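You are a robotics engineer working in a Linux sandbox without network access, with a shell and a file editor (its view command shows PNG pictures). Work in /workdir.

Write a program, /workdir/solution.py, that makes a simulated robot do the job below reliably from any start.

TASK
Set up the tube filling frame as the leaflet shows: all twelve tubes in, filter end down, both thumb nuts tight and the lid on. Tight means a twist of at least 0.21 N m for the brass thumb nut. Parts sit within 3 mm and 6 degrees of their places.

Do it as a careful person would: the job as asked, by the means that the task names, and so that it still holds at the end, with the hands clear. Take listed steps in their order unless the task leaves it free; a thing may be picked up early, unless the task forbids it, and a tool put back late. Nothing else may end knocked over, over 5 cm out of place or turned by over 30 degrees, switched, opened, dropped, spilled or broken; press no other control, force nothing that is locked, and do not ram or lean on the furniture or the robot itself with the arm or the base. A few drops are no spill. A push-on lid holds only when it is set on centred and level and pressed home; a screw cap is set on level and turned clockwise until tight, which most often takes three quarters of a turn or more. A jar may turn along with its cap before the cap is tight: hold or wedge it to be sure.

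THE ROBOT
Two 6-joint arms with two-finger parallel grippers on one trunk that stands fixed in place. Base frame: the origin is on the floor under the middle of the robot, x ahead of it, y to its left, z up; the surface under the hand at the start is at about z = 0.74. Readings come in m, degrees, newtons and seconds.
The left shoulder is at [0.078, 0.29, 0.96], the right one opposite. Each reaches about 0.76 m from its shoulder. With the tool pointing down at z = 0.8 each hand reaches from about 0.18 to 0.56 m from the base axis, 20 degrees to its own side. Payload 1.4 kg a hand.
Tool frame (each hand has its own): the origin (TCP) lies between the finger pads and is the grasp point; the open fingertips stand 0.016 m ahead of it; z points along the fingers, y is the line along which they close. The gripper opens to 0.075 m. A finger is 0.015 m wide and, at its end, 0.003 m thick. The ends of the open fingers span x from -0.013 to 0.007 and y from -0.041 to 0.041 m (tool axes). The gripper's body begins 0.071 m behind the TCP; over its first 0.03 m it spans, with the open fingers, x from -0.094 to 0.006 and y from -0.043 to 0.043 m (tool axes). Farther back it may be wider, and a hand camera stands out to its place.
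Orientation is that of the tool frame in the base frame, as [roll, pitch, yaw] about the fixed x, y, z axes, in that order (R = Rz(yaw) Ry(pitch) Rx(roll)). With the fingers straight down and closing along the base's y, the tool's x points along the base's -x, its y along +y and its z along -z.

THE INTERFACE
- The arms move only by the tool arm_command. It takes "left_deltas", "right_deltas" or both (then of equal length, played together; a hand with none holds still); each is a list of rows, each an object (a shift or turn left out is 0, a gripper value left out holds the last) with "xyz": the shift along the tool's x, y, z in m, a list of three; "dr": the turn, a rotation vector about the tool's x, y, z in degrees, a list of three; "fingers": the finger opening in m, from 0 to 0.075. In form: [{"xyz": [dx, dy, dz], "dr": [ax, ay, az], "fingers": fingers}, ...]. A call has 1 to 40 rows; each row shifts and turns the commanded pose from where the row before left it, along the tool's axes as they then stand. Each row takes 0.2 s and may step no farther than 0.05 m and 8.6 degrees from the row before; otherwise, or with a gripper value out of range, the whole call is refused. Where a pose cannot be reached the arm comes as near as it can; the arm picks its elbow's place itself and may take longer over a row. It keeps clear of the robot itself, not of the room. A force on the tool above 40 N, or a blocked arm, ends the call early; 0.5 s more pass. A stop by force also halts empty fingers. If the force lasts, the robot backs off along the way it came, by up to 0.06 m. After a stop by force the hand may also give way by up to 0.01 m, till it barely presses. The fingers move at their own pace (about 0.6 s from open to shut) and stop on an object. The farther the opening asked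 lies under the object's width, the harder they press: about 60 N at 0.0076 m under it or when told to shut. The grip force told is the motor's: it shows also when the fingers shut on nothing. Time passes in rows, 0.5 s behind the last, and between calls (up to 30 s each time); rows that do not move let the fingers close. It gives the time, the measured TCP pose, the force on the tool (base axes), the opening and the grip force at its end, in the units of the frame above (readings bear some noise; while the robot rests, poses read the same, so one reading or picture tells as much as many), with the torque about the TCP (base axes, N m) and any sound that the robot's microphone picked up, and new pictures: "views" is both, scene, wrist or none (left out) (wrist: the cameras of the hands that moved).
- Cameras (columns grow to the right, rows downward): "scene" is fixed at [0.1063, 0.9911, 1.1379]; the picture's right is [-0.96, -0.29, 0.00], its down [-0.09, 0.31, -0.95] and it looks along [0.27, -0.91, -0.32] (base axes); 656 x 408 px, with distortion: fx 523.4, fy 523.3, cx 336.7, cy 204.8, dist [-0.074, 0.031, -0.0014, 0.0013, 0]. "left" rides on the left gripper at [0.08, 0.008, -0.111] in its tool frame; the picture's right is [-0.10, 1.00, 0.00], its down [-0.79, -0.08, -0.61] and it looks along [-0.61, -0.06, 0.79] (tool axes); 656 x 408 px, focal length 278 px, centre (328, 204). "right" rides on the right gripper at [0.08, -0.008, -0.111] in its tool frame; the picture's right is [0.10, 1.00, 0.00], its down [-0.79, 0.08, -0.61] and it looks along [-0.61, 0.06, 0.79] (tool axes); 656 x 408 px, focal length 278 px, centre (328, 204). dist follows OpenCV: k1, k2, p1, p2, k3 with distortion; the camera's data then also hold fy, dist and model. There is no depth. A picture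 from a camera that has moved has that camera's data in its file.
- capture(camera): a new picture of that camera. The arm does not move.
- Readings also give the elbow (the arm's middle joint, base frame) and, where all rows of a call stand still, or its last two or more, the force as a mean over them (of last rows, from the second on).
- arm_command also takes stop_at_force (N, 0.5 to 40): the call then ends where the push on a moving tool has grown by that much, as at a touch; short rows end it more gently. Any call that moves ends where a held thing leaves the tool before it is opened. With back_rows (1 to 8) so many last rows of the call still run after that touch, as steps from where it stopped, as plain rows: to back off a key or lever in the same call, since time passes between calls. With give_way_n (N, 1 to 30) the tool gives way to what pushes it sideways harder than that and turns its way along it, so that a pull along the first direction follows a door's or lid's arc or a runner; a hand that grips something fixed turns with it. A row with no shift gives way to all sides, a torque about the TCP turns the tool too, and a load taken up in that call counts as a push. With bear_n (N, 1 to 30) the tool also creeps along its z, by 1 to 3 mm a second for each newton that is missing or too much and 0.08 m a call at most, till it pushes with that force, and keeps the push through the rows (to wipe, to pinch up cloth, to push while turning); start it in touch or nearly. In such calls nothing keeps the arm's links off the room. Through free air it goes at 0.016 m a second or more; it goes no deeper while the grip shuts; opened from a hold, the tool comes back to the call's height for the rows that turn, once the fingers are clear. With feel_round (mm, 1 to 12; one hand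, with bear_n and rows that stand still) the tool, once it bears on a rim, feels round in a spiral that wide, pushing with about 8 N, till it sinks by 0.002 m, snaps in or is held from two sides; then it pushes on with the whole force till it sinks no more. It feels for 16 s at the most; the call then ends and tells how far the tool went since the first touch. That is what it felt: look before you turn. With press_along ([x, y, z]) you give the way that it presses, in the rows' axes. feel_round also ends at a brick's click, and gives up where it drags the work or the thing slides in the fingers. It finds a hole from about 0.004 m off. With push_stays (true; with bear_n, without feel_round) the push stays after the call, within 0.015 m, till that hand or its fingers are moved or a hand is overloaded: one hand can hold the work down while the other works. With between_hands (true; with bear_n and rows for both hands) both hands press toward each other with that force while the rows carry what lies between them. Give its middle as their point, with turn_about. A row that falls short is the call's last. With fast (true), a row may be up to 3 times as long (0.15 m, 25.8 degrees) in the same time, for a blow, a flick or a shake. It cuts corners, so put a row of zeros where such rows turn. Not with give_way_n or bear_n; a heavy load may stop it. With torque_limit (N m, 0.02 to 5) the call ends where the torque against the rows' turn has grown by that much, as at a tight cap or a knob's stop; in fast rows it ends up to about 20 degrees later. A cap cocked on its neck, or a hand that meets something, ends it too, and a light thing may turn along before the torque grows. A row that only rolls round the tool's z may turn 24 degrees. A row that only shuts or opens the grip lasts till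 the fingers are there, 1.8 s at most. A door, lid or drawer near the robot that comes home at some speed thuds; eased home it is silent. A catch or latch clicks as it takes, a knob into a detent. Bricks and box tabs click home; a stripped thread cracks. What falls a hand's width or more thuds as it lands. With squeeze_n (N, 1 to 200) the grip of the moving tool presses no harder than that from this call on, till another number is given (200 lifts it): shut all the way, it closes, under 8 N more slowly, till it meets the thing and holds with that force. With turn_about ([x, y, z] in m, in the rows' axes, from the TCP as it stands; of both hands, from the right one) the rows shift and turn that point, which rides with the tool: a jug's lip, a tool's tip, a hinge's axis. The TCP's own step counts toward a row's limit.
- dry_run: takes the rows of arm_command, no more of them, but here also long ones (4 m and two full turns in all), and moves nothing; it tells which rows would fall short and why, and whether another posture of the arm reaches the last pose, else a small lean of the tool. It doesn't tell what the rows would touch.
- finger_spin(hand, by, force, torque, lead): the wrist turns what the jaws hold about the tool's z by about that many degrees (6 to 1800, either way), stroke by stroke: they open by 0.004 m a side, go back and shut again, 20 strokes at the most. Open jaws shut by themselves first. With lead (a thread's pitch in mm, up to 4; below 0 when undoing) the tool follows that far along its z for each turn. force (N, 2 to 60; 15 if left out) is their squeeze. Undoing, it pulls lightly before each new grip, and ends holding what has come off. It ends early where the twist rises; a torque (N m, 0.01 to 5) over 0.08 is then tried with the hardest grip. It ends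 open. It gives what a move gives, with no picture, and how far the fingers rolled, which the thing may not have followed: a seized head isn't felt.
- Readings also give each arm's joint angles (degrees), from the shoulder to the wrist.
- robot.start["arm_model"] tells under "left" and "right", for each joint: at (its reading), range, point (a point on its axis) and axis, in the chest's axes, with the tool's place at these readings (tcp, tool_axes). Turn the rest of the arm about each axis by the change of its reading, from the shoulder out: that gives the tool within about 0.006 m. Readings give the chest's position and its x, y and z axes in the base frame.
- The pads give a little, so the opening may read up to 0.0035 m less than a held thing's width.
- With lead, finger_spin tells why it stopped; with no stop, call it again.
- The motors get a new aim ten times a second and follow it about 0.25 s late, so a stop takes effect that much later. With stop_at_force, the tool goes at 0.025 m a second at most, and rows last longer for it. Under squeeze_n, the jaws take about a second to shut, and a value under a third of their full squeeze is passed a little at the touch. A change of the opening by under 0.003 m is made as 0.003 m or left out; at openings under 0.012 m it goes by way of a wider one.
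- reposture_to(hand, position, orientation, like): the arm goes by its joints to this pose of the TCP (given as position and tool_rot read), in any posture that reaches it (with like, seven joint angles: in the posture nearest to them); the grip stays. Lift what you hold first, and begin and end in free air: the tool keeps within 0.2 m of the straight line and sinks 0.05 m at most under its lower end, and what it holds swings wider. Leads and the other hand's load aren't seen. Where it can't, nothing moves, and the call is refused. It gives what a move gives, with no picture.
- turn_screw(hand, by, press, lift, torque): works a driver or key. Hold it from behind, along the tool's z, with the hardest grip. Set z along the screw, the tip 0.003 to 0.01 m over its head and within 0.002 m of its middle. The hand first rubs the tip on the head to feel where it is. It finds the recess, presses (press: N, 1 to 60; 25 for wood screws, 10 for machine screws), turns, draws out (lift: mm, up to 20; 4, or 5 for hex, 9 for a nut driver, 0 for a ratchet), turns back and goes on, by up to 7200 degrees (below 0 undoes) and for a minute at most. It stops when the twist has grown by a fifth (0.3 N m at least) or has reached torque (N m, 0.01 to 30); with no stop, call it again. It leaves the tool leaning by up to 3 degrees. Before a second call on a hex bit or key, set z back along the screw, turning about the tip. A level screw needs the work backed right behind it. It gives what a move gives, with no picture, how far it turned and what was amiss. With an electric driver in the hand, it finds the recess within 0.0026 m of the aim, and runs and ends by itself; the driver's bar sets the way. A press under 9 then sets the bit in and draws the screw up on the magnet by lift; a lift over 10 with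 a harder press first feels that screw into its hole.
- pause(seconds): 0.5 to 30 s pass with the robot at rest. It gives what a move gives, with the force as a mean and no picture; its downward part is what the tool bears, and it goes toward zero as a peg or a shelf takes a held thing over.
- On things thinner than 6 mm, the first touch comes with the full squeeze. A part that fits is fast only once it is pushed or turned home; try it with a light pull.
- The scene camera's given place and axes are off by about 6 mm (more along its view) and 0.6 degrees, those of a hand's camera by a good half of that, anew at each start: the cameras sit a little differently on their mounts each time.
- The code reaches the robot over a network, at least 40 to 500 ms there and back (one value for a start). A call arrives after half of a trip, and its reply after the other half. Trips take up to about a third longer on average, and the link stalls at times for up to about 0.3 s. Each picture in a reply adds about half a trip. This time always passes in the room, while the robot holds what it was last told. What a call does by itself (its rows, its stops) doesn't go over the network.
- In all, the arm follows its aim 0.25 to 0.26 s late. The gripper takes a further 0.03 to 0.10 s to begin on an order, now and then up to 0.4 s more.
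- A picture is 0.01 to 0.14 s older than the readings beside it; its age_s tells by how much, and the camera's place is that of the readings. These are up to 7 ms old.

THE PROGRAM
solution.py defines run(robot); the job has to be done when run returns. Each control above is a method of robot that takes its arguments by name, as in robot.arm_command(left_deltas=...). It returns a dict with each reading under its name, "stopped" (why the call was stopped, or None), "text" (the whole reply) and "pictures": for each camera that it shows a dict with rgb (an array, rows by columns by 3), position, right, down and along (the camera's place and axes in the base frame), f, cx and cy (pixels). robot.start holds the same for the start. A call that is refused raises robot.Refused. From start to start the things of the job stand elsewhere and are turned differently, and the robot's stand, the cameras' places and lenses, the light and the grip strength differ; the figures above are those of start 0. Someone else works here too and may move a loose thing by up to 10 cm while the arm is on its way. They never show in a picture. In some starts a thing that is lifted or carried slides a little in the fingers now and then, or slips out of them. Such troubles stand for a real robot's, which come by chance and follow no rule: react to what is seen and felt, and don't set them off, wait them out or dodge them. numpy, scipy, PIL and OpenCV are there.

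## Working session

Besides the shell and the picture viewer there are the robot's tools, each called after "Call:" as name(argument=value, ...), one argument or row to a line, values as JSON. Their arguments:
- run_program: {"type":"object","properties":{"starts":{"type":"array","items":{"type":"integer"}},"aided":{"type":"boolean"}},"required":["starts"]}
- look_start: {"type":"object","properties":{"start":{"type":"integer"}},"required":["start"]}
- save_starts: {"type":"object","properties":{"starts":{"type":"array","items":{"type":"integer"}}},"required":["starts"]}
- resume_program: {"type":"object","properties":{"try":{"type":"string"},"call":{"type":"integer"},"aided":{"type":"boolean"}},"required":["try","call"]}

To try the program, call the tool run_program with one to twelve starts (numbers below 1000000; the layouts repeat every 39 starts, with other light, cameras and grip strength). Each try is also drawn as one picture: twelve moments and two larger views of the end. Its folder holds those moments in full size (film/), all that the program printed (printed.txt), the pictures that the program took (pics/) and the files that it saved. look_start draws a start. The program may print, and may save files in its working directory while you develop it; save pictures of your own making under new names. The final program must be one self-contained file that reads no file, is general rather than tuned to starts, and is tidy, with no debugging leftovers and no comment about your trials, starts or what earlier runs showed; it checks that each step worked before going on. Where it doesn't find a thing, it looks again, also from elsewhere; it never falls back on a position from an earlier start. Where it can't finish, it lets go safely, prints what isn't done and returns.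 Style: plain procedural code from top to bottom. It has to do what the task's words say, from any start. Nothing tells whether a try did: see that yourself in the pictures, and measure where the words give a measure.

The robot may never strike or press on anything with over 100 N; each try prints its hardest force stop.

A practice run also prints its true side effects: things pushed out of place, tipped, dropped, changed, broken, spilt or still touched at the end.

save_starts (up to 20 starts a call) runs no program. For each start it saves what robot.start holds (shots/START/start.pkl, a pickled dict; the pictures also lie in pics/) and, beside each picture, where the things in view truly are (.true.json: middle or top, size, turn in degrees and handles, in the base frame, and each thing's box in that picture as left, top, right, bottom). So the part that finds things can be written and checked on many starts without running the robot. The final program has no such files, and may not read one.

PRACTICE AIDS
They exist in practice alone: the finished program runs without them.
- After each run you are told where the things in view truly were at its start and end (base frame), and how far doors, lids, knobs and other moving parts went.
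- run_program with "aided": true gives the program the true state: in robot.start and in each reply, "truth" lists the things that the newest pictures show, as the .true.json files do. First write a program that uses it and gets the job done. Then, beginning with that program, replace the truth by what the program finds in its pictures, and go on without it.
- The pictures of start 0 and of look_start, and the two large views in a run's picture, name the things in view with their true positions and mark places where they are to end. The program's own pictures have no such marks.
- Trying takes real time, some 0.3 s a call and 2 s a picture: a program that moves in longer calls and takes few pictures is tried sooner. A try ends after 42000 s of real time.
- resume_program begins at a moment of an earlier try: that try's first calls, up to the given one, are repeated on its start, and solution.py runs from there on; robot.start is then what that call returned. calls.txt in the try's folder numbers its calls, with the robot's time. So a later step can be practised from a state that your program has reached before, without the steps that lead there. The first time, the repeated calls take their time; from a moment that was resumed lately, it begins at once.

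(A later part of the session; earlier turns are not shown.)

```bash
cd /workdir; cat src/e_plan.py
```

```text
# ---------------------------------------------------------------- grasps and seats

IMPOSSIBLE = 20
WIDTH = {"base": 8, "pad": 56, "block": 56, "tray": 56, "tube": 8, "sleeve": 22, "nut": 28.5, "lid": 20}
OPENING = {"base": 32, "pad": 75, "block": 75, "tray": 75, "tube": 22, "sleeve": 40, "nut": 46, "lid": 40}
# what a part rests on in the frame, at which places and height, and how far it goes down to get there
SEATS = {
    "pad": ("base", [(0, 0)], 16, POST_TOP - 16),
    "block": ("base", [(0, 0)], 24, POST_TOP - 24),
    "tube": ("block", BLOCK_HOLES, 0, 30),
    "sleeve": ("base", [(x, 0) for x in POSTS], 54, POST_TOP - 54),
    "tray": ("base", [(0, 0)], 125, POST_TOP - 125),
    "nut": ("base", [(x, 0) for x in POSTS], 141, POST_TOP - 141),
    "lid": ("tray", [(0, 0)], 17.5, 6),
}
YAWS = np.arange(0, 360, 15)


def gripping(x, lowest, yaw, tilt, lean=0):
    """A tool pose with the pads about a point this far ahead of a part's middle, and the lower tip at this height."""
    pose = pointing(0, 0, 0, 0, tilt, lean)
    tips = apply(pose, corners((-5, -39, 16), (7, 39, 16)))
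    return turn(2, yaw * DEG) @ shift(x - 6 * pose[0, 2], -6 * pose[1, 2], lowest - tips[:, 2].min()) @ pose


def grasp_table(part):
    """The tool's poses on a part as it takes it and as it then holds it, and what each grasp costs."""
    tilts = (-8, 0, 9, 18, 27, 36, 44)
    rows = {
        "tube": [(0, 72, 0, t, 0, abs(t - 16) / 20) for t in (10, 16, 23, 30, 36, 42, 47)],
        "sleeve": [(-3, np.clip(1.3 * t, 38, 52), 0, t, 0, abs(t - 20) / 30) for t in (0, 10, 20, 30, 40, 50, 58, 68)],
        "nut": [(-2.5, 15.5, 0, t, 0, abs(t - 10) / 25) for t in (0, 10, 20, 30, 40, 49, 56)],
        "lid": [(-2, 12.5, yaw, t, 0, t / 40) for yaw in YAWS[:12] for t in (0, 15, 30, 42, 53)],
        "pad": [(x, 1.5, 0, t, 0, abs(t) / 40 + abs(x) / 70) for x in (2, -30, -58) for t in tilts],
        "block": [(x, 6 - abs(lean) / 4, 0, t, lean, abs(t) / 40 + abs(x) / 30 + abs(lean) / 8)
                  for x in (2, -25) for t in tilts for lean in (0, -8, 8, -15, 15)],
        "tray": [(x, 2.5, 0, t, lean, abs(t) / 40 + abs(x) / 30 + abs(lean) / 6)
                 for x in (0, -35) for t in tilts for lean in (0, -9, 9)],
    }[part]
    taking = np.array([gripping(*row[:5]) for row in rows])
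    return taking, taking @ turn(0, -np.array(rows)[:, 4] * DEG), np.array(rows)[:, 5]


GRASPS = {part: grasp_table(part) for part in SEATS}


def symmetries(name):
    return turn(2, (YAWS if kind(name) in ("tube", "sleeve", "nut") else np.array([0, 180])) * DEG)


def spun(name, poses, grasps):
    """Tool poses for part poses, by grasp and by the turns that leave the part the same."""
    return poses[..., None, None, :, :] @ (symmetries(name) @ grasps[:, None])


def pose_costs(hand, poses, opening=0, maps=None):
    """What tool poses cost for being near the joints' limits and, where maps are given, near to things."""
    angles = true_joints(hand, poses)
    room = joint_room(hand, angles) / DEG
    costs = np.where(room > 0, 1.5 * ramp(room, 16, 0) ** 2, IMPOSSIBLE - room / 4) + 0.15 * abs(angles[..., 4:]).sum(-1)
    if maps is not None and (room > 0).any():
        points = hand_points(hand, opening)
        touching, near = (crowding(hand, angles[room > 0], points, maps, level) for level in (0, 1))
        costs[room > 0] += IMPOSSIBLE * (touching > 0) + np.minimum(near / 60, 2)
    return costs


def table_costs(hand, name, poses, grasps, maps=None):
    """The cost of taking a part from, or setting it on, these poses; by pose, grasp and turn."""
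    tools = spun(name, poses, grasps)
    lifted = shift(0, 0, 30 if kind(name) == "tube" else 15) @ tools
    return np.maximum(pose_costs(hand, tools, OPENING[kind(name)], maps), pose_costs(hand, lifted))


def seat_costs(hand, name, seats, grasps, maps):
    """The cost of seating a part, by seat, grasp and turn, and how far above its seat it has to be let go."""
    tools, depth = spun(name, seats, grasps), SEATS[kind(name)][3]
    sliding = kind(name) in ("pad", "block", "sleeve")
    drops = np.arange(0, 61, 6) if sliding else np.array([8 * (name in TUBES)])
    costs = np.array([pose_costs(hand, shift(0, 0, drop) @ tools, OPENING[kind(name)], maps) + drop / 25
                      for drop in drops])
    return costs.min(0) + pose_costs(hand, shift(0, 0, depth + 10) @ tools), drops[costs.argmin(0)]


def free_seats(name):
    """The places in the frame that are still open to a part. For a tube, those farthest from the hand come first."""
    support, places, height, _ = SEATS[kind(name)]
    taken = [S["pose"][other][:2, 3] for other in children(support) if kind(other) == kind(name) and other != name]
    seats = np.array([shift(x, y, height) for x, y in places if all(length(spot - (x, y)) > 10 for spot in taken)])
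    if kind(name) == "tube":
        distances = length((where(support) @ seats)[:, :3, 3] - SHOULDER[nearer_hand("rack")][:3, 3])
        return seats[[distances.argmax()]]
    return seats


def seat_poses(name):
    """The free seats in the room, also where the part below isn't in the frame yet."""
    support = SEATS[kind(name)][0]
    if support == "base" or seated(support):
        return where(support) @ free_seats(name)
    return where("base") @ shift(0, 0, SEATS[support][2]) @ free_seats(name)


def seated(name):
    return S["parent"].get(name) == SEATS[kind(name)][0]


def nearer_hand(name):
    return "left" if where(name)[1, 3] > 0 else "right"


def best(costs):
    return np.unravel_index(costs.argmin(), costs.shape)


def pick_costs(name, maps):
    taking, _, costs = GRASPS[kind(name)]
    return {hand: table_costs(hand, name, where(name), taking, maps) + costs[:, None] for hand in SIDE}


def grasp_poses(name, grasp, spin):
    """The tool's pose on a part as it takes it and as it then holds it."""
    return [symmetries(name)[spin] @ poses[grasp] for poses in GRASPS[kind(name)][:2]]


def holds_on(name):
    """The tool's pose on a held part as it is and as it was meant to be, and whether these are nearly the same."""
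    holds = np.array([inverse(S["pose"][name]), S["hold"][name]])
    return holds, (abs(to_step(inverse(holds[1]) @ holds[0])) < spread(6, 7)).all()


def direct_plan(name):
    """The cheapest way to take a part straight to its seat: cost, hand and grasp."""
    maps, holding, plans = obstacles(), GRASPS[kind(name)][1], []
    for hand, picks in pick_costs(name, maps).items():
        costs = picks + seat_costs(hand, name, seat_poses(name), holding, maps)[0].min((0, 2))[:, None]
        plans.append((costs.min(), hand, grasp_poses(name, *best(costs))))
    return min(plans, key=lambda plan: plan[0])


def onward_costs(name):
    """For each hand and grasp, the cost of seating a part that has been taken."""
    _, holding, costs = GRASPS[kind(name)]
    maps = obstacles([name])
    return {hand: costs + seat_costs(hand, name, seat_poses(name), holding, maps)[0].min((0, 2)) for hand in SIDE}


def outline_points(name):
    _, _, _, _, half_x, half_y, _, _ = SOLIDS[kind(name)][0]
    return lattice((-half_x, -half_y, 0), (half_x, half_y, 0), 18)


def stage_plan(name, holds, onward, keep_clear=None):
    """The best spot on the table to set a part on: cost, hand, number of the hold, and the part's pose there.

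    For each hand, holds gives the tool's poses on the held part and their costs.
    """
    taking, maps = GRASPS[kind(name)][0], obstacles([name])
    blocked = (part_heights(standing([name])) > 0) | (S["ground"] > 0)
    room = distance_from(blocked if keep_clear is None else blocked | keep_clear)
    yaws = np.arange(0, np.pi, np.pi / 18) if len(symmetries(name)) == 2 else np.zeros(1)
    spots = flat(*np.meshgrid(np.arange(200, 720, 18), np.arange(-600, 720, 24), yaws)).reshape(-1, 4, 4)
    index = cells(apply(spots, outline_points(name)))
    gaps, inland = room[index].min(1), S["inland"][index].min(1)
    extra = 2 * ramp(gaps, 65, 15) ** 2 + 2 * ramp(inland, 30, -10) ** 2 + length(spots[:, :2, 3] - where(name)[:2, 3]) / 600
    spots, extra = (each[(gaps > 16) & (inland > (-10 if len(yaws) > 1 else 12))] for each in (spots, extra))

    def rate(chosen, maps):
        sets = [(hand, table_costs(hand, name, spots[chosen], poses, maps) + costs[:, None])
                for hand, (poses, costs) in holds.items() if len(poses)]
        takes = [(table_costs(hand, name, spots[chosen], taking[costs <= costs.min() + 4], maps).min(2)
                  + costs[costs <= costs.min() + 4]).min(1) for hand, costs in onward.items()]
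        return sets, extra[chosen] + np.min([costs.min((1, 2)) for _, costs in sets], 0) + 0.5 * np.min(takes, 0)

    plans = [(np.inf, None, None, None)]
    if not len(spots) or not any(len(poses) for poses, _ in holds.values()):
        return plans[0]
    totals = rate(np.arange(len(spots)), None)[1]
    for spot in np.argsort(totals)[:150]:
        if totals[spot] + 0.5 > min(plan[0] for plan in plans):
            break
        sets, total = rate([spot], maps)
        hand, costs = min(sets, key=lambda each: each[1].min())
        if costs.min() < IMPOSSIBLE:
            _, hold, spin = best(costs)
            plans.append((total[0], hand, hold, spots[spot] @ symmetries(name)[spin]))
    return min(plans, key=lambda plan: plan[0])


def relay_plan(name, onward, keep_clear=None):
    """The cheapest way to move a part to a better spot: cost, hand and grasp."""
    holding, picks = GRASPS[kind(name)][1], pick_costs(name, obstacles())
    usable = {hand: np.argsort(costs.min(1))[:min(8, (costs.min(1) < IMPOSSIBLE).sum())] for hand, costs in picks.items()}
    holds = {hand: (holding[grasps], picks[hand].min(1)[grasps]) for hand, grasps in usable.items()}
    cost, hand, hold, _ = stage_plan(name, holds, onward, keep_clear)
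    if hand is None:
        return cost, None, None
    grasp = usable[hand][hold]
    return cost, hand, grasp_poses(name, grasp, picks[hand][grasp].argmin())


# ---------------------------------------------------------------- towing

# the height of a post's top, or of the mouth of a post hole
TOW_HEIGHT = {"base": POST_TOP, "pad": 8, "block": 30, "tray": 9}
TOW_STEP = 12


def station_costs(poses):
    """How well the frame could be put together with the base at these poses."""
    def least(hand, x, z, tools, costs):
        return (pose_costs(hand, (poses @ shift(x, 0, z))[:, None] @ np.array(tools)) + costs).min(1)

    def either(name, *arguments):
        return np.min([least(hand, *arguments) + 3 * (hand != nearer_hand(name)) for hand in SIDE], 0)

    tilts, height = np.repeat([0, 10, 20, 27], 2), POST_TOP + 32
    along = [pointing(0, 0, 0, yaw, tilt) for yaw, tilt in zip([0, 180] * 4, tilts)]
    slants = np.repeat([8, 24, 42], 12)
    round_about = [pointing(0, 0, 0, yaw, tilt) for yaw, tilt in zip(np.tile(YAWS[::2], 3), slants)]
    costs = 2 * either("pad", 0, height, along, np.minimum(tilts, 8) / 8 + tilts / 40)
    costs += either("tray", 0, height, along, tilts / 40)
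    for x in POSTS:
        costs += np.min([least(hand, x, height + 10, round_about, (slants / 30) ** 2) for hand in SIDE], 0)
        costs += least(nearer_hand("rack"), 0.7 * x, 160, round_about, abs(slants - 26) / 15)
    inland = S["inland"][cells(apply(poses, outline_points("base")))].min(1)
    gaps = distance_from(part_heights(["rack"]) > 0)[cells(apply(poses, outline_points("base")))].min(1)
    return costs + 3 * ramp(inland, 20, -25) ** 2 + 4 * ramp(gaps, 70, 10) ** 2


def tow_poses(name):
    """Tool poses for towing, about the point towed, and their costs."""
    if name == "base":
        rows = [(-54 / np.cos(tilt * DEG), yaw, tilt) for yaw in YAWS for tilt in (12, 24, 35, 45, 55)]
        return np.array([pointing(0, 0, *row) for row in rows]), abs(np.array(rows)[:, 2] - 30) / 30
    slants = list(itertools.product((24, 34, 45), (0, 25, 45))) + [(34, 53), (24, 59)]
    rows = [(yaw, tilt, lean) for yaw in YAWS for tilt, size in slants for lean in {size, -size}]
    costs = abs(np.array(rows)[:, 1] - 36) / 30 + abs(np.array(rows)[:, 2]) / 20
    return np.array([pointing(0, 0, 0, *row) for row in rows]) @ shift(-7, 0, -16), costs


def tow_hold(name, start, end, maps):
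    """The best way to hold a part while a point of it is towed: cost, hand, and the tool's pose at the start."""
    poses, costs = tow_poses(name)
    points = np.linspace(start, end, 2 + int(length(end - start) / 45))
    costs = costs + 1.2 * (1 + poses[:, :2, 2] @ unit(end - start) / length(poses[:, :2, 2]))
    tools, plans = shift(*points.T, TOW_HEIGHT[name])[:, None] @ poses, [(np.inf, None, None)]
    for hand in SIDE:
        rough = costs + pose_costs(hand, tools).max(0)
        chosen = np.argsort(rough)[:min(40, (rough < IMPOSSIBLE).sum())]
        if len(chosen):
            fine = costs[chosen] + pose_costs(hand, tools[:, chosen], OPENING["base"] * (name == "base"), maps).max(0)
            plans.append((fine.min(), hand, tools[0, chosen[fine.argmin()]]))
    return min(plans, key=lambda plan: plan[0])


def tow_step(name, states, posts, ways):
    """Where parts (x, y, yaw) get to as the point at a post is towed a step. The base rides on its far end."""
    axes = np.c_[np.cos(states[:, 2]), np.sin(states[:, 2])]
    trail = 215 if name == "base" else 155
    yaws = states[:, 2] + np.sign(posts) * (axes[:, 0] * ways[:, 1] - axes[:, 1] * ways[:, 0]) * TOW_STEP / trail
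    points = states[:, :2] + posts[:, None] * axes + TOW_STEP * ways
    return np.c_[points - posts[:, None] * np.c_[np.cos(yaws), np.sin(yaws)], yaws]


def tow_plan(name, goal_costs, proven):
    """Up to four tows that bring a part to a good pose, and the loose parts that are in their way.

    A tow is its post, its way, and the part's states along it. A plan counts once its last pose is proven.
    """
    maps = obstacles()
    loose = [other for other in children(None) if other not in (name, "rack", "base")
             and min(costs.min() for costs in pick_costs(other, maps).values()) < IMPOSSIBLE]
    room = distance_from((part_heights(standing(loose + family(name))) > 0) | (S["ground"] > 0))
    owners = sum((distance_from(part_heights([other]) > 0) < (38 if name == "base" else 20)) << i
                 for i, other in enumerate(loose)) + np.zeros(GRID_SHAPE, int)
    tolls = np.array([sum(1.5 + (other in LONG_PARTS) for i, other in enumerate(loose) if hit >> i & 1)
                      for hit in range(1 << len(loose))])
    outline, pose, reach = outline_points(name), where(name), 715 if name == "base" else 750
    needed = min(18, room[cells(apply(pose, outline))].min() - 1)
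    beam = [(0.0, np.r_[pose[:2, 3], heading(pose)], 0, [])]
    plans = [(goal_costs(pose[None])[0], 0, [])]
    for _ in range(4):
        origins, posts, angles = (each.ravel() for each in np.meshgrid(range(len(beam)), POSTS, YAWS * DEG))
        ways, hits = np.c_[np.cos(angles), np.sin(angles)], np.array([each[2] for each in beam])[origins]
        paths, alive, ends = [np.array([each[1] for each in beam])[origins]], np.ones(len(origins), bool), []
        reached, least_inland = np.ones((2, len(origins)), bool), -np.inf
        for step in range(22):
            poses = flat(*paths[-1].T)
            points, index = (poses @ shift(posts))[:, :2, 3], cells(apply(poses, outline))
            for i, hand in enumerate(SIDE):
                away = points - SHOULDER[hand][:2, 3]
                reached[i] &= (length(away) < reach) & (length(away) > 240) & ((unit(away) * ways).sum(1) < 0.4)
            pulled = ((points - poses[:, :2, 3]) * ways).sum(1) > -45
            inland = S["inland"][index].min(1)
            alive &= reached.any(0) & pulled & (room[index].min(1) > needed) & (inland > least_inland)
            least_inland = np.maximum(least_inland, np.minimum(-12, inland - 3))
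            hits = hits | np.bitwise_or.reduce(owners[index], 1) * (step > 1)
            ends += [(i, step, hits[i]) for i in np.flatnonzero(alive) if step > 1 and step % 2 == 0]
            paths.append(tow_step(name, paths[-1], posts, ways))
        if not ends:
            break
        paths, (tows, steps, hits) = np.array(paths), np.array(ends).T
        states = paths[steps, tows]
        spent = np.array([each[0] for each in beam])[origins[tows]] + 1 + steps * TOW_STEP / 300
        order = np.argsort(spent + tolls[hits])
        order = order[np.unique((states[order] / (14, 14, 0.13)).round(), axis=0, return_index=True)[1]]
        totals = spent[order] + tolls[hits[order]] + goal_costs(flat(*states[order].T))
        ranked = [(total, i, beam[origins[tows[i]]][3] + [(posts[tows[i]], ways[tows[i]], paths[:steps[i] + 1, tows[i]])])
                  for total, i in sorted(zip(totals, order))]
        plans += [(total, hits[i], moves) for total, i, moves in ranked[:300]]
        varied = np.unique([(states[i] / (45, 45, 0.35)).round() for _, i, _ in ranked], axis=0, return_index=True)[1]
        beam = [(spent[i], states[i], hits[i], moves) for _, i, moves in (ranked[k] for k in sorted(varied)[:45])]
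    return first_sound_plan(name, sorted(plans, key=lambda plan: plan[0]), loose, proven)


def tow_ends(post, path):
    return (flat(*path[[0, -1]].T) @ shift(post))[:, :2, 3]


def first_sound_plan(name, plans, loose, proven):
    """Of plans in the order of their cost, the best whose tows a hand can make."""
    spaces, holds, found = {}, {}, (np.inf, [], [])
    for cost, hit, moves in plans[:400]:
        if cost + 1 > found[0]:
            break
        blockers = [other for i, other in enumerate(loose) if hit >> i & 1]
        if hit not in spaces:
            spaces[hit] = obstacles(family(name) + blockers)
        for post, _, path in moves:
            key = (hit, post, path.tobytes())
            if cost < found[0]:
                holds[key] = holds.get(key) or tow_hold(name, *tow_ends(post, path), spaces[hit])[0]
                cost += holds[key] / 2 if holds[key] < IMPOSSIBLE else np.inf
        if cost < found[0]:
            cost += proven(flat(*moves[-1][2][-1]) if moves else where(name), spaces[hit])
        if cost < found[0]:
            found = (cost, moves, blockers)
    return found[1:]


def fetch_plan(name):
    """Tows that bring a flat part to where a hand can take it."""
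    (taking, _, own), onward = GRASPS[kind(name)], onward_costs(name)
    later = {hand: np.minimum(costs, own + 3 + min(each.min() for each in onward.values()))
             for hand, costs in onward.items()}

    def costs(poses, maps=None):
        return np.min([(table_costs(hand, name, poses, taking, maps).min(-1) + later[hand]).min(-1) for hand in SIDE], 0)

    def proven(pose, maps):
        cost = costs(pose, maps)
        return cost - costs(pose) if cost < IMPOSSIBLE else np.inf

    return tow_plan(name, costs, proven)


def swept(name, moves, margin):
    """The part of the table that a part covers along its tows, with a margin."""
    area = np.zeros(GRID_SHAPE, bool)
    for _, _, path in moves:
        area[cells(apply(flat(*path.T), outline_points(name)))] = True
    return distance_from(area) < margin
```

```bash
cd /workdir; cat src/g_job.py
```

```text
# ---------------------------------------------------------------- handling

SQUEEZE = {"base": 200, "pad": 200, "block": 200, "tray": 200, "tube": 22, "sleeve": 20, "nut": 20, "lid": 20}


def make_room(hand, poses):
    """Park the other hand if it is near these poses."""
    angles = true_joints(hand, np.vstack([shift(0, 0, 60) @ np.array(poses), poses]))
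    if arm_gap(hand, np.vstack([line(angles_now(hand), angles[0]), angles])).min() < 50:
        park(OTHER[hand])


def approach(hand, name, offset, opening):
    """Go over a pose given on a part, and look. Gives whether the part is still as it was thought to be."""
    expected, root = where(name), S["parent"][name] or name
    make_room(hand, [expected @ offset])
    view = observe(travel(hand, above(hand, expected @ offset, opening), opening, look=True))
    if not view["shown"] & {name, root}:
        locate(root)
        make_room(hand, [expected @ offset])
        travel(hand, above(hand, expected @ offset, opening), opening)
    points = part_points(name)
    return length(apply(where(name), points) - apply(expected, points)).max() < 8


def come_down(hand, goal, within=1.2, heights=(12,)):
    travel(hand, shift(0, 0, heights[0]) @ goal)
    for height, lower in zip(heights, heights[1:] + (0,)):
        settle(hand, shift(0, 0, height) @ goal, within=within)
        slide(hand, shift(0, 0, lower) @ goal, 6, rest=2)
    for _ in range(2):
        miss = (goal - tool(hand))[:3, 3]
        if miss[2] < -1.2 or length(miss[:2]) > 2 * within:
            creep(hand, (0, 0, 0), miss * (0.6, 0.6, 1 if miss[2] < 0 else 0.5))


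def grip(hand, name, firmly=False):
    """Shut the fingers, and check by their opening that the part is between them."""
    set_fingers(hand, 0, 6, squeeze_n=200 if firmly else SQUEEZE[kind(name)])
    if not -4.5 < S["opening"][hand] - WIDTH[kind(name)] < 3:
        gap = S["opening"][hand]
        set_fingers(hand, OPENING[kind(name)], 4)
        raise RuntimeError(f"the fingers met {gap:.0f} mm instead of the {kind(name)}")


def pick(hand, name, grasp):
    """Take a part and lift it clear. Gives whether it was still there to be taken."""
    taking, holding = grasp
    if not approach(hand, name, taking, OPENING[kind(name)]):
        return False
    come_down(hand, where(name) @ taking, heights=(30, 8) if kind(name) in ("tube", "sleeve") else (14,))
    grip(hand, name)
    held = inverse(holding) @ taking @ inverse(tool(hand)) @ where(name)
    held[1, 3] -= (held @ holding)[1, 3]
    lean = abs(np.arcsin(taking[2, 1])) / DEG
    set_pose(name, hand, tool(hand) @ held, spread((1 + lean / 4, 1, 1 + lean / 4), (1, 0.7, 1 + lean / 4)), tool(hand))
    S["hold"][name] = holding
    slide(hand, shift(0, 0, 30 if kind(name) == "tube" else 15) @ tool(hand), 8, afresh=MASS[kind(name)] > 0.1)
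    check_hold(hand, name, travel(hand, above(hand, tool(hand), S["opening"][hand]), look=True))
    return True


def check_hold(hand, name, view):
    """Check by the opening and by a picture that a part is in the hand; in doubt, the other hand has a look."""
    if S["opening"][hand] < WIDTH[kind(name)] - 5:
        raise RuntimeError(f"the {kind(name)} has slipped out")
    if name not in observe(view)["shown"] | view["hidden"] and name not in look_at_part(name)["shown"]:
        S["doubted"].add(name)
        raise RuntimeError(f"the {kind(name)} doesn't sit in the hand as it should")
    return view


def let_go(hand, name, parent, pose, deviations):
    """Open the fingers, draw back, and look whether the part is at this pose."""
    set_fingers(hand, OPENING[kind(name)] - 3 * (kind(name) == "tube"), 4)
    set_pose(name, parent, pose, deviations)
    S["doubted"].discard(name)
    view = observe(travel(hand, above(hand, tool(hand), S["opening"][hand]), look=True))
    for _ in range(2):
        if name not in view["shown"]:
            view = look_at_part(name)
    if name not in view["shown"]:
        forget(name)
        raise RuntimeError(f"the {kind(name)} isn't where it was let go")


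def put_on_table(hand, name, onward, keep_clear=None):
    """Set a held part down. One that hangs askew is set down as it was taken, which brings it level."""
    holds, as_meant = holds_on(name)
    costs = np.array([IMPOSSIBLE * (name in S["doubted"]), 1 if as_meant else 6])
    _, _, hold, spot = stage_plan(name, {hand: (holds, costs)}, onward, keep_clear)
    if spot is None:
        raise RuntimeError(f"no room to set the {kind(name)} down")
    make_room(hand, [spot @ holds[hold]])
    view = travel(hand, above(hand, spot @ holds[hold], S["opening"][hand]), look=True)
    if hold and not as_meant:
        set_pose(name, hand, tool(hand) @ inverse(holds[hold]), spread(3, 3))
    else:
        observe(view)
    come_down(hand, shift(0, 0, -1) @ spot @ inverse(S["pose"][name]), 1.5)
    pose = where(name)
    let_go(hand, name, None, flat(pose[0, 3], pose[1, 3], heading(pose)), on_table(2, 2))


def hole_points(name):
    """The points of a part that have to meet a post or a hole."""
    return np.array([(x, 0.0, 0.0) for x in (POSTS if name in LONG_PARTS + ("lid",) else (0,))])


def seat_errors(name, seat):
    """How far a held part's hole points are from its seat: sideways and upward."""
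    misses = apply(where(name), hole_points(name)) - apply(where(SEATS[kind(name)][0]) @ seat, hole_points(name))
    return length(misses[:, :2]).max(), misses[:, 2].max()


def line_up(hand, name, seat, height, nudge):
    """Bring a held part over its seat, by pictures of both hands."""
    for attempt in range(5):
        goal = shift(*nudge, height) @ where(SEATS[kind(name)][0]) @ seat @ inverse(S["pose"][name])
        if settle(hand, goal, S["pose"][name][:3, 3], 0.7, 0.5 if len(hole_points(name)) > 1 else 1.2) and attempt > 0:
            return
        if attempt < 4:
            check_hold(hand, name, picture(hand))
        if attempt == 0:
            watch_over(hand, name, seat)


def watch_over(hand, name, seat):
    """Look at a held part and its seat with the other hand, across the line of sight of the hand that holds it."""
    support, _, _, depth = SEATS[kind(name)]
    heights = (-75, -35, 0, 20) if name in LONG_PARTS else (-5, 5, 15, 25, 35)
    points = apply(where(support) @ seat, np.vstack([hole_points(name) + (0, 0, depth + z) for z in heights]))
    across = points.mean(0) - (tool(hand) @ S["mount"][hand])[:3, 3]
    view = look_at(points, ("base", support, name), [OTHER[hand]], across)
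    if not view["shown"] & {"base", support}:
        locate("base")
    return view


def thread(hand, name, seat):
    """Start a held part onto its posts or into its hole; where it stands on the edge, lift it and try beside."""
    depth = SEATS[kind(name)][3]
    push = min(depth + 1, 12 if name in LONG_PARTS else 9)
    lead = S["lead"].setdefault((hand, kind(name)), 0.4 * unit((where(name) - SHOULDER[hand])[:2, 3]))
    for attempt in range(12):
        nudge = 0.4 * np.sqrt(max(attempt - 2, 0)) * np.array([np.cos(2.4 * attempt), np.sin(2.4 * attempt)])
        line_up(hand, name, seat, depth + 3.5, nudge + lead)
        sink = seat_errors(name, seat)[1] - depth + push
        view = slide(hand, shift(0, 0, -sink) @ tool(hand), 2.5, rest=2, look=True)
        loosen(name, spread(1.5, 1.5), tool(hand))
        check_hold(hand, name, view)
        watch_over(hand, name, seat)
        sideways, height = seat_errors(name, seat)
        if sideways < 2.5 and height < depth - 0.55 * push:
            lead *= 0.9
            return
        lead[:] = np.clip(lead - 0.3 * (where(name) - where(SEATS[kind(name)][0]) @ seat)[:2, 3].clip(-2, 2), -1.5, 1.5)
        slide(hand, shift(0, 0, depth + 6 - height) @ tool(hand), 4, afresh=True)
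        loosen(name, spread(1, 1), tool(hand))
    raise RuntimeError(f"the {kind(name)} doesn't go onto its place")


def put_in_frame(hand, name):
    """Seat a held part. Gives False if this hold doesn't allow it."""
    support, _, _, depth = SEATS[kind(name)]
    holds, as_meant = holds_on(name)
    costs, drops = seat_costs(hand, name, seat_poses(name), holds[:1 + as_meant], obstacles())
    costs[:, 1:] += 1
    if (costs.min() >= IMPOSSIBLE or name in S["doubted"]) and name not in TUBES:
        return False
    place, _, spin = best(costs)
    seat, drop = free_seats(name)[place] @ symmetries(name)[spin], drops[best(costs)]

    def goal(height):
        return shift(0, 0, height) @ where(support) @ seat @ inverse(S["pose"][name])

    make_room(hand, [goal(0), goal(depth)])
    view = check_hold(hand, name, travel(hand, above(hand, goal(depth + 8), S["opening"][hand]), look=True))
    if not view["shown"] & {"base", support}:
        watch_over(hand, name, seat)
    travel(hand, goal(depth + 8))
    thread(hand, name, seat)
    press = 6 if name == "lid" else 1
    slide(hand, shift(0, 0, drop - press - seat_errors(name, seat)[1]) @ tool(hand), 5, stop_at_force=28)
    let_go(hand, name, support, where(support) @ seat, spread(0.8 if kind(name) == "tube" else 0.3, (0.4, 0.4, 1.5)))
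    return True


def tow(name, post, way, path):
    """Tow a flat part by a fingertip in its post hole, or the base by its post."""
    start, end = tow_ends(post, path)
    _, hand, hold = tow_hold(name, start, end, obstacles(family(name)))
    if hand is None:
        raise RuntimeError(f"no hand can tow the {kind(name)}")
    hold = inverse(where(name)) @ hold
    make_room(hand, [shift(*(end - start)) @ where(name) @ hold])
    if not approach(hand, name, shift(0, 0, 6) @ hold, OPENING["base"] * (name == "base")):
        return
    begin_at = where(name) @ hold
    if name == "base":
        come_down(hand, begin_at)
        grip(hand, name)
    else:
        come_down(hand, shift(*-way, 2) @ begin_at, 0.8, (5,))
        slide(hand, shift(*begin_at[:2, 3] - way - tool(hand)[:2, 3], -9) @ tool(hand), 3)
    try:
        haul(hand, end - start + 3 * way * (name != "base"), name == "base")
    finally:
        gone = (tool(hand) - begin_at)[:2, 3]
        pose = flat(*path[int(np.clip(gone @ way / TOW_STEP + 0.5, 0, len(path) - 1))])
        set_pose(name, None, shift(*start + gone - apply(pose, (post, 0, 0))[:2]) @ pose, on_table(8, 14))
        if name == "base":
            set_fingers(hand, OPENING["base"], 4)
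    if name != "base":
        slide(hand, shift(0, 0, 22) @ tool(hand), 6, afresh=True)
    if name not in observe(travel(hand, above(hand, tool(hand), S["opening"][hand]), look=True))["shown"]:
        locate(name)


def haul(hand, stretch, lifting):
    """Walk the hand over a level stretch, lifting the end of what it grips or else pressing its fingertip in."""
    start, distance, way = tool(hand), length(stretch), unit(stretch)
    bear(hand, np.array((0, 0, 6) if lifting else (*3 * way, -3)))
    if lifting and (tool(hand) - start)[2, 3] < 7:
        bear(hand, np.array((0, 0, 8.5)))
    marks = [-np.inf] * 3 + [0]
    while marks[-1] < distance - 5 and marks[-1] > marks[-4] + 8:
        goal = shift(*min(distance, marks[-1] + 25) * way, 3 if lifting else (tool(hand) - start)[2, 3]) @ start
        slide(hand, goal, 8, rest=0)
        marks.append((tool(hand) - start)[:2, 3] @ way)
    if lifting:
        slide(hand, shift(0, 0, (start - tool(hand))[2, 3]) @ tool(hand), 8, rest=0)
    bear(hand, np.zeros(3))


def draw_in(name):
    """Drag a nut in from beyond the usual grasps. The hand is rolled, which lifts its camera off the table."""
    hand = min(SIDE, key=lambda each: length((where(name) - SHOULDER[each])[:2, 3]))
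    away, centre = unit((where(name) - SHOULDER[hand])[:2, 3]), shift(*where(name)[:3, 3])
    yaw = np.arctan2(away[1], away[0]) / DEG - 10 * SIDE[hand]
    holds = np.array([pointing(0, 0, 24, yaw, tilt) @ turn(2, SIDE[hand] * roll * DEG) @ shift(1, 0, -9)
                      for tilt, roll in ((60, 30), (62, 38), (64, 45), (66, 50))])
    hold = holds[np.argmax(np.minimum(joint_room(hand, true_joints(hand, centre @ holds)), 0))]
    if pose_costs(hand, shift(*-np.outer(away, (25, 60))) @ centre @ hold, 38, obstacles()).max() >= IMPOSSIBLE:
        raise RuntimeError("the nut is out of reach")
    if not approach(hand, name, inverse(where(name)) @ shift(*-25 * away) @ centre @ hold, 38):
        return
    begin_at = shift(*where(name)[:3, 3]) @ hold
    come_down(hand, shift(*-25 * away) @ begin_at)
    slide(hand, begin_at, 4, rest=2)
    settle(hand, begin_at, within=1.5)
    grip(hand, name)
    begin_at = tool(hand)
    slide(hand, shift(*-35 * away, 1) @ begin_at, 5)
    set_fingers(hand, 38, 4)
    set_pose(name, None, shift(*(tool(hand) - begin_at)[:2, 3]) @ where(name), on_table(2, 3))
    slide(hand, shift(*-25 * away, 3) @ tool(hand), 6)
    observe(travel(hand, above(hand, tool(hand), 38), look=True))


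def tow_or_clear(name, moves, blockers):
    """Take the first step of a plan of tows: set aside what is in its way, else tow."""
    if not blockers:
        return tow(name, *moves[0])
    other = blockers[0]
    keep_clear = swept(name, moves, 60 if name == "base" else 25)
    onward = onward_costs(other) if name != "base" else {hand: GRASPS[kind(other)][2] for hand in SIDE}
    _, hand, grasp = relay_plan(other, onward, keep_clear)
    if hand is None:
        raise RuntimeError(f"the {kind(other)} can't be set aside")
    if pick(hand, other, grasp):
        put_on_table(hand, other, onward, keep_clear)


def station_base():
    """One step toward having the base where the hands can work on it. Gives whether it is there."""
    moves, blockers = tow_plan("base", station_costs, lambda pose, maps: 0)
    if moves:
        tow_or_clear("base", moves, blockers)
    return not moves


def advance(name):
    """One step toward having a part in the frame. Gives whether it is there."""
    hand = carrier(name)
    if hand:
        if not put_in_frame(hand, name):
            put_on_table(hand, name, onward_costs(name))
        return seated(name)
    cost, hand, grasp = direct_plan(name)
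    if cost >= IMPOSSIBLE:
        _, hand, grasp = relay_plan(name, onward_costs(name))
    if hand:
        pick(hand, name, grasp)
    elif name in LONG_PARTS:
        moves, blockers = fetch_plan(name)
        if not moves:
            raise RuntimeError(f"the {name} is out of reach")
        tow_or_clear(name, moves, blockers)
    elif name in NUTS:
        draw_in(name)
    else:
        raise RuntimeError(f"the {kind(name)} is out of reach")
    return False


def recover():
    """After a mishap: give up what has left the fingers, and bring both hands into free air."""
    for hand in SIDE:
        for name in children(hand):
            if S["opening"][hand] < WIDTH[kind(name)] - 5 or "left the tool" in (S["reply"]["stopped"] or ""):
                forget(name)
        if not children(hand) and 3 < S["opening"][hand] < 60 and S["reply"][hand + "_finger_force"] > 3:
            set_fingers(hand, S["opening"][hand] + 12, 4)
        travel(hand, above(hand, tool(hand), S["opening"][hand]))


def persist(step, *arguments):
    """Repeat a step till it tells that it is done, recovering from mishaps."""
    mishaps, shaken = 0, False
    for _ in range(24):
        try:
            if shaken:
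                shaken = recover()
            clear_doubts()
            if step(*arguments):
                return
        except RuntimeError as mishap:
            print("Trying again:", mishap)
            mishaps, shaken = mishaps + 1, True
            if mishaps > 4:
                raise
    raise RuntimeError("the work doesn't come to an end")


def next_tube():
    shoulder = SHOULDER[nearer_hand("rack")][:3, 3]
    return min((name for name in TUBES if not seated(name)), key=lambda name: length(where(name)[:3, 3] - shoulder))
```

```bash
cd /workdir; cat src/h_end.py; cat src/f_watch.py
```

```text
# ---------------------------------------------------------------- nuts, lid and the whole job

TRAY_PLATE, PITCH, STROKE_OPENING = 9, 1.25, 39
# torque limits in N m, which include some of the wrist's friction; the lower one is for a grip that slips
TWIST, LEAST_TWIST = 0.36, 0.29


def stroke_plan(name):
    """The longest clockwise turn that a hand can give a nut: its cost, the hand, and the tool's poses about the nut."""
    maps, centre, plans = obstacles([name]), shift(*where(name)[:3, 3]), [(np.inf, None, None)]
    for hand, tilt in itertools.product(SIDE, (0, 8, 16, 25, 35)):
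        azimuth = np.arctan2(*(centre - SHOULDER[hand])[1::-1, 3])
        tools = turn(2, azimuth + np.arange(100, -101, -5) * DEG) @ gripping(-2, 16.5, 0, tilt)
        good = ((pose_costs(hand, centre @ tools, STROKE_OPENING, maps) < IMPOSSIBLE)
                & (joint_room(hand, true_joints(hand, centre @ tools)) > 3 * DEG))
        longest = max(np.split(np.arange(len(good)), np.flatnonzero(~good)), key=len)[1:]
        if len(longest) > 6:
            plans.append((30 / len(longest) + tilt / 40, hand, tools[longest]))
    return min(plans, key=lambda plan: plan[0])


def nut_gap(name):
    return (where(name) - where("tray"))[2, 3] - TRAY_PLATE


def stroke(hand, name, tools, firmly, twist=TWIST):
    """Grip a nut and turn it. Gives how far the hand turned, and whether the twist stopped it.

    A light grip slips once the nut is down. A firm one turns slowly, so that the stop comes in time.
    """
    def sweep(some):
        return [np.vstack([angles_now(hand), true_joints(hand, shift(*where(name)[:3, 3]) @ some)])]

    settle(hand, shift(*where(name)[:3, 3]) @ tools[0], within=1.2)
    grip(hand, name, firmly)
    tight, start = False, tool(hand)
    try:
        follow(hand, sweep(tools[1:]), 2.5 if firmly else 40, torque_limit=twist)
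    except RuntimeError:
        tight = firmly and "torque" in (S["reply"]["stopped"] or "")
    set_fingers(hand, STROKE_OPENING, 3)
    turned = (heading(start) - heading(tool(hand)) + 0.5) % (2 * np.pi) - 0.5
    S["pose"][name][2, 3] -= np.clip(nut_gap(name), 0, PITCH * max(turned, 0) / (2 * np.pi))
    loosen(name, spread(0, (0, 0, 0.5)))
    observe(follow(hand, sweep(tools[max(0, int(turned / (5 * DEG)) - 1)::-1]), look=True, rest=2))
    return turned, tight


def tighten(name):
    """Screw a nut down. Gives whether it is tight on the tray."""
    _, hand, tools = stroke_plan(name)
    if hand is None:
        raise RuntimeError("no hand can turn the nut")
    first = shift(*where(name)[:3, 3]) @ tools[0]
    make_room(hand, shift(*where(name)[:3, 3]) @ tools)
    if not approach(hand, name, inverse(where(name)) @ first, STROKE_OPENING):
        return False
    come_down(hand, shift(*where(name)[:3, 3]) @ tools[0])
    left = np.inf
    while left > 0:
        left = min(left, 2 * np.pi * (nut_gap(name) / PITCH + 0.6)) - max(0.5, stroke(hand, name, tools, False)[0])
    stops = 0
    for twist in [TWIST] * (2 + 40 // len(tools)) + [LEAST_TWIST] * 4:
        stops = (stops + 1) * stroke(hand, name, tools, True, twist)[1]
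        if stops > 1 and nut_gap(name) < 2:
            travel(hand, above(hand, tool(hand), STROKE_OPENING))
            return True
    raise RuntimeError("the nut doesn't come tight")


def assemble(done):
    """Do the leaflet's steps, and note each one that is done."""
    if "survey" not in done:
        survey()
        done.append("survey")
    for step in STEPS[len(done):]:
        if step == "base":
            persist(station_base)
        elif step.startswith("tight"):
            persist(tighten, step[6:])
        else:
            persist(advance, next_tube() if kind(step) == "tube" else step)
        done.append(step)


STEPS = ["survey", "base", "pad", "block"] + TUBES + SLEEVES + ["tray"] + NUTS + ["tight " + n for n in NUTS] + ["lid"]


def run(robot):
    begin(robot)
    done = []
    try:
        assemble(done)
    except RuntimeError as mishap:
        print("Giving up:", mishap, "- not done:", ", ".join(STEPS[len(done):]))
    for hand in SIDE:
        park(hand)
# ---------------------------------------------------------------- keeping track of the parts

SURE = 0.6


def rest_poses(name):
    """The ways a part can lie on the table, the proper one first."""
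    return [np.eye(4)]


def refit(view, name, deviations, frame=None):
    """Fit a part that may have shifted a little."""
    before = remember()
    loosen(name, deviations, frame)
    if (fit(view, name, 0.66, search=True) or 0) >= 0.66:
        return True
    S.update(before)
    return False


def observe(view):
    """Correct the filter by a picture. Notes which parts it shows in their places, and which it should have shown."""
    for name in children("left") + children("right"):
        loosen(name, spread(0.25, 0.25))
    shares = fit_all(view)
    if 0 <= max(-1 if share is None else share for share in shares.values()) < SURE:
        view.update(picture(view["hand"]))
        shares = fit_all(view)
    note_camera(view)
    for name, share in shares.items():
        if share is None or share >= SURE:
            continue
        pose = where(name)
        if S["parent"][name] in SIDE:
            pads = tool(S["parent"][name]) @ shift(0, 0, 6)
            shares[name] = refit(view, name, spread(4, 4)) or refit(view, name, spread((2, 14, 2), (6, 1, 6)), pads)
        elif S["parent"][name] is None and length(pose[:3, 3] - view["camera"][:3, 3]) < 520:
            if refit(view, name, on_table(3, 4)) or share < 0.4 and detect([view], name, resting(name), pose[:2, 3], 130):
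                shares.update({member: fit(view, member) for member in family(name)})
            elif share < 0.35:
                S["doubted"].add(name)
    view["shown"] = {name for name, share in shares.items() if share is not None and share >= SURE}
    view["hidden"] = {name for name, share in shares.items() if share is None}
    S["doubted"] -= view["shown"]
    return view


def resting(name):
    """How a part on the table lies, without its place and heading."""
    pose = where(name)
    return min(rest_poses(name), key=lambda rest: length(rest[2, :3] - pose[2, :3]))


def viewpoint(hand, points, owners, across):
    """A free pose from which this hand's camera has these points near and in plain sight, and its cost.

    It looks across a given direction if it can, and stays where it is unless another place is clearly better.
    """
    random, maps, count = S["random"], obstacles(), 1500
    centre, shoulder = points.mean(0), SHOULDER[hand][:3, 3]
    azimuth = np.arctan2(*(centre - shoulder)[1::-1]) / DEG
    poses = pointing(0, 0, 0, azimuth + random.uniform(-85, 85, count), random.uniform(-25, 50, count))
    rays = unit(np.c_[random.uniform((-0.8, -0.55), (0.8, -0.12), (count, 2)), np.ones(count)])
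    poses[:, :3, 3] = centre - apply(poses @ S["mount"][hand], (rays * random.uniform(200, 520, (count, 1)))[:, None])[:, 0]
    poses[0] = tool(hand)
    cameras, angles = poses @ S["mount"][hand], true_joints(hand, poses)
    local, sights = apply(inverse(cameras), points), centre - cameras[:, :3, 3]
    right, down = (local[..., :2] / np.maximum(local[..., 2:], 1)).transpose(2, 0, 1)
    framed = (abs(right) < 1.1) & (down > -0.68) & (down < np.minimum(0.7 * abs(right) - 0.1, 0.4))
    costs = length(sights) / 100 + 8 * (1 - framed.mean(1)) + pose_costs(hand, poses) + 0.3 * length(angles - angles[0])
    if across is None:
        costs += random.uniform(0, 0.7, count) + 3 * (length(poses[:, :3, 3] - poses[0, :3, 3]) < 30)
    else:
        costs += 5 * (unit(sights) @ unit(across)) ** 2 - 0.7 * (np.arange(count) == 0)
    chosen = np.argsort(costs)[:400]
    chosen = chosen[(costs[chosen] < IMPOSSIBLE) & (arm_gap(hand, angles[chosen]) > 75 - 12 * (chosen == 0))]
    chosen = chosen[(crowding(hand, angles[chosen], hand_points(hand, 0), maps, 2) == 0) | (chosen == 0)][:40]
    centres, found = balls(OTHER[hand], angles_now(OTHER[hand])), [(np.inf, None)]
    for i in chosen:
        sight = np.linspace(cameras[i, :3, 3], points, 15)[:-2]
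        covered = (length(sight[:, :, None] - centres) < 0.8 * BALL_RADII).any((0, 2))
        faces = occluders(cameras[i])
        faces = [each[~np.isin(faces[2] // 10, [PARTS.index(name) for name in owners])] for each in faces]
        covered |= hidden(faces, local[i], np.full(len(points), -1))
        found.append((costs[i] + 8 * covered.mean(), poses[i]))
    return min(found, key=lambda each: each[0])


def look_at(points, owners=(), hands=SIDE, across=None):
    """Take a picture of some points with the free hand that sees them better."""
    options = [(*viewpoint(hand, points, owners, across), hand) for hand in hands if not children(hand)]
    _, pose, hand = min(options, key=lambda option: option[0])
    if pose is None:
        raise RuntimeError("no place to look from")
    return observe(picture(hand) if np.allclose(pose, tool(hand)) else travel(hand, pose, 0, look=True))


def look_at_part(name, hands=SIDE):
    return look_at(apply(where(name), part_points(name)[::11]), family(name), hands)


def forget(name):
    for member in family(name)[::-1]:
        S["last"][member] = where(member)[:3, 3]
        del S["pose"][member], S["parent"][member]
        S["doubted"].discard(member)


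def search(name):
    """Find a part that isn't where it was thought to be: near its last place first, then all over the table."""
    centre, views = S["last"].get(name, np.array([480.0, 50, 0])), []
    for radius in (60, 110, 110, 160, 220, 300, 700, 700, 700, 700, 700, 700):
        spots = GRID[::10, ::10][(S["inland"][::10, ::10] > 0)]
        spots = spots[length(spots[:, :2] - centre[:2]) < max(radius, length(spots[:, :2] - centre[:2]).min() + 60)]
        middle = spots[S["random"].integers(len(spots))] if radius > 150 else spots.mean(0)
        views = views[-5:] + [look_at(spots[length(spots - middle) < 120])]
        for rest in rest_poses(name):
            if len(views) > 1 and detect(views, name, rest, centre[:2], radius + 60):
                S["doubted"].discard(name)
                return
    raise RuntimeError(f"the {kind(name)} is nowhere to be seen")


def locate(name):
    """Make sure of where a part on the table is."""
    for _ in range(2):
        if name in look_at_part(name)["shown"]:
            return
    if children(name):
        S["last"][name] = where(name)[:3, 3]
    else:
        forget(name)
    search(name)


def clear_doubts():
    for name in PARTS:
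        if name not in S["pose"]:
            search(name)
    for name in children(None):
        if name in S["doubted"] and (name != "rack" or children(name)):
            locate(name)
```

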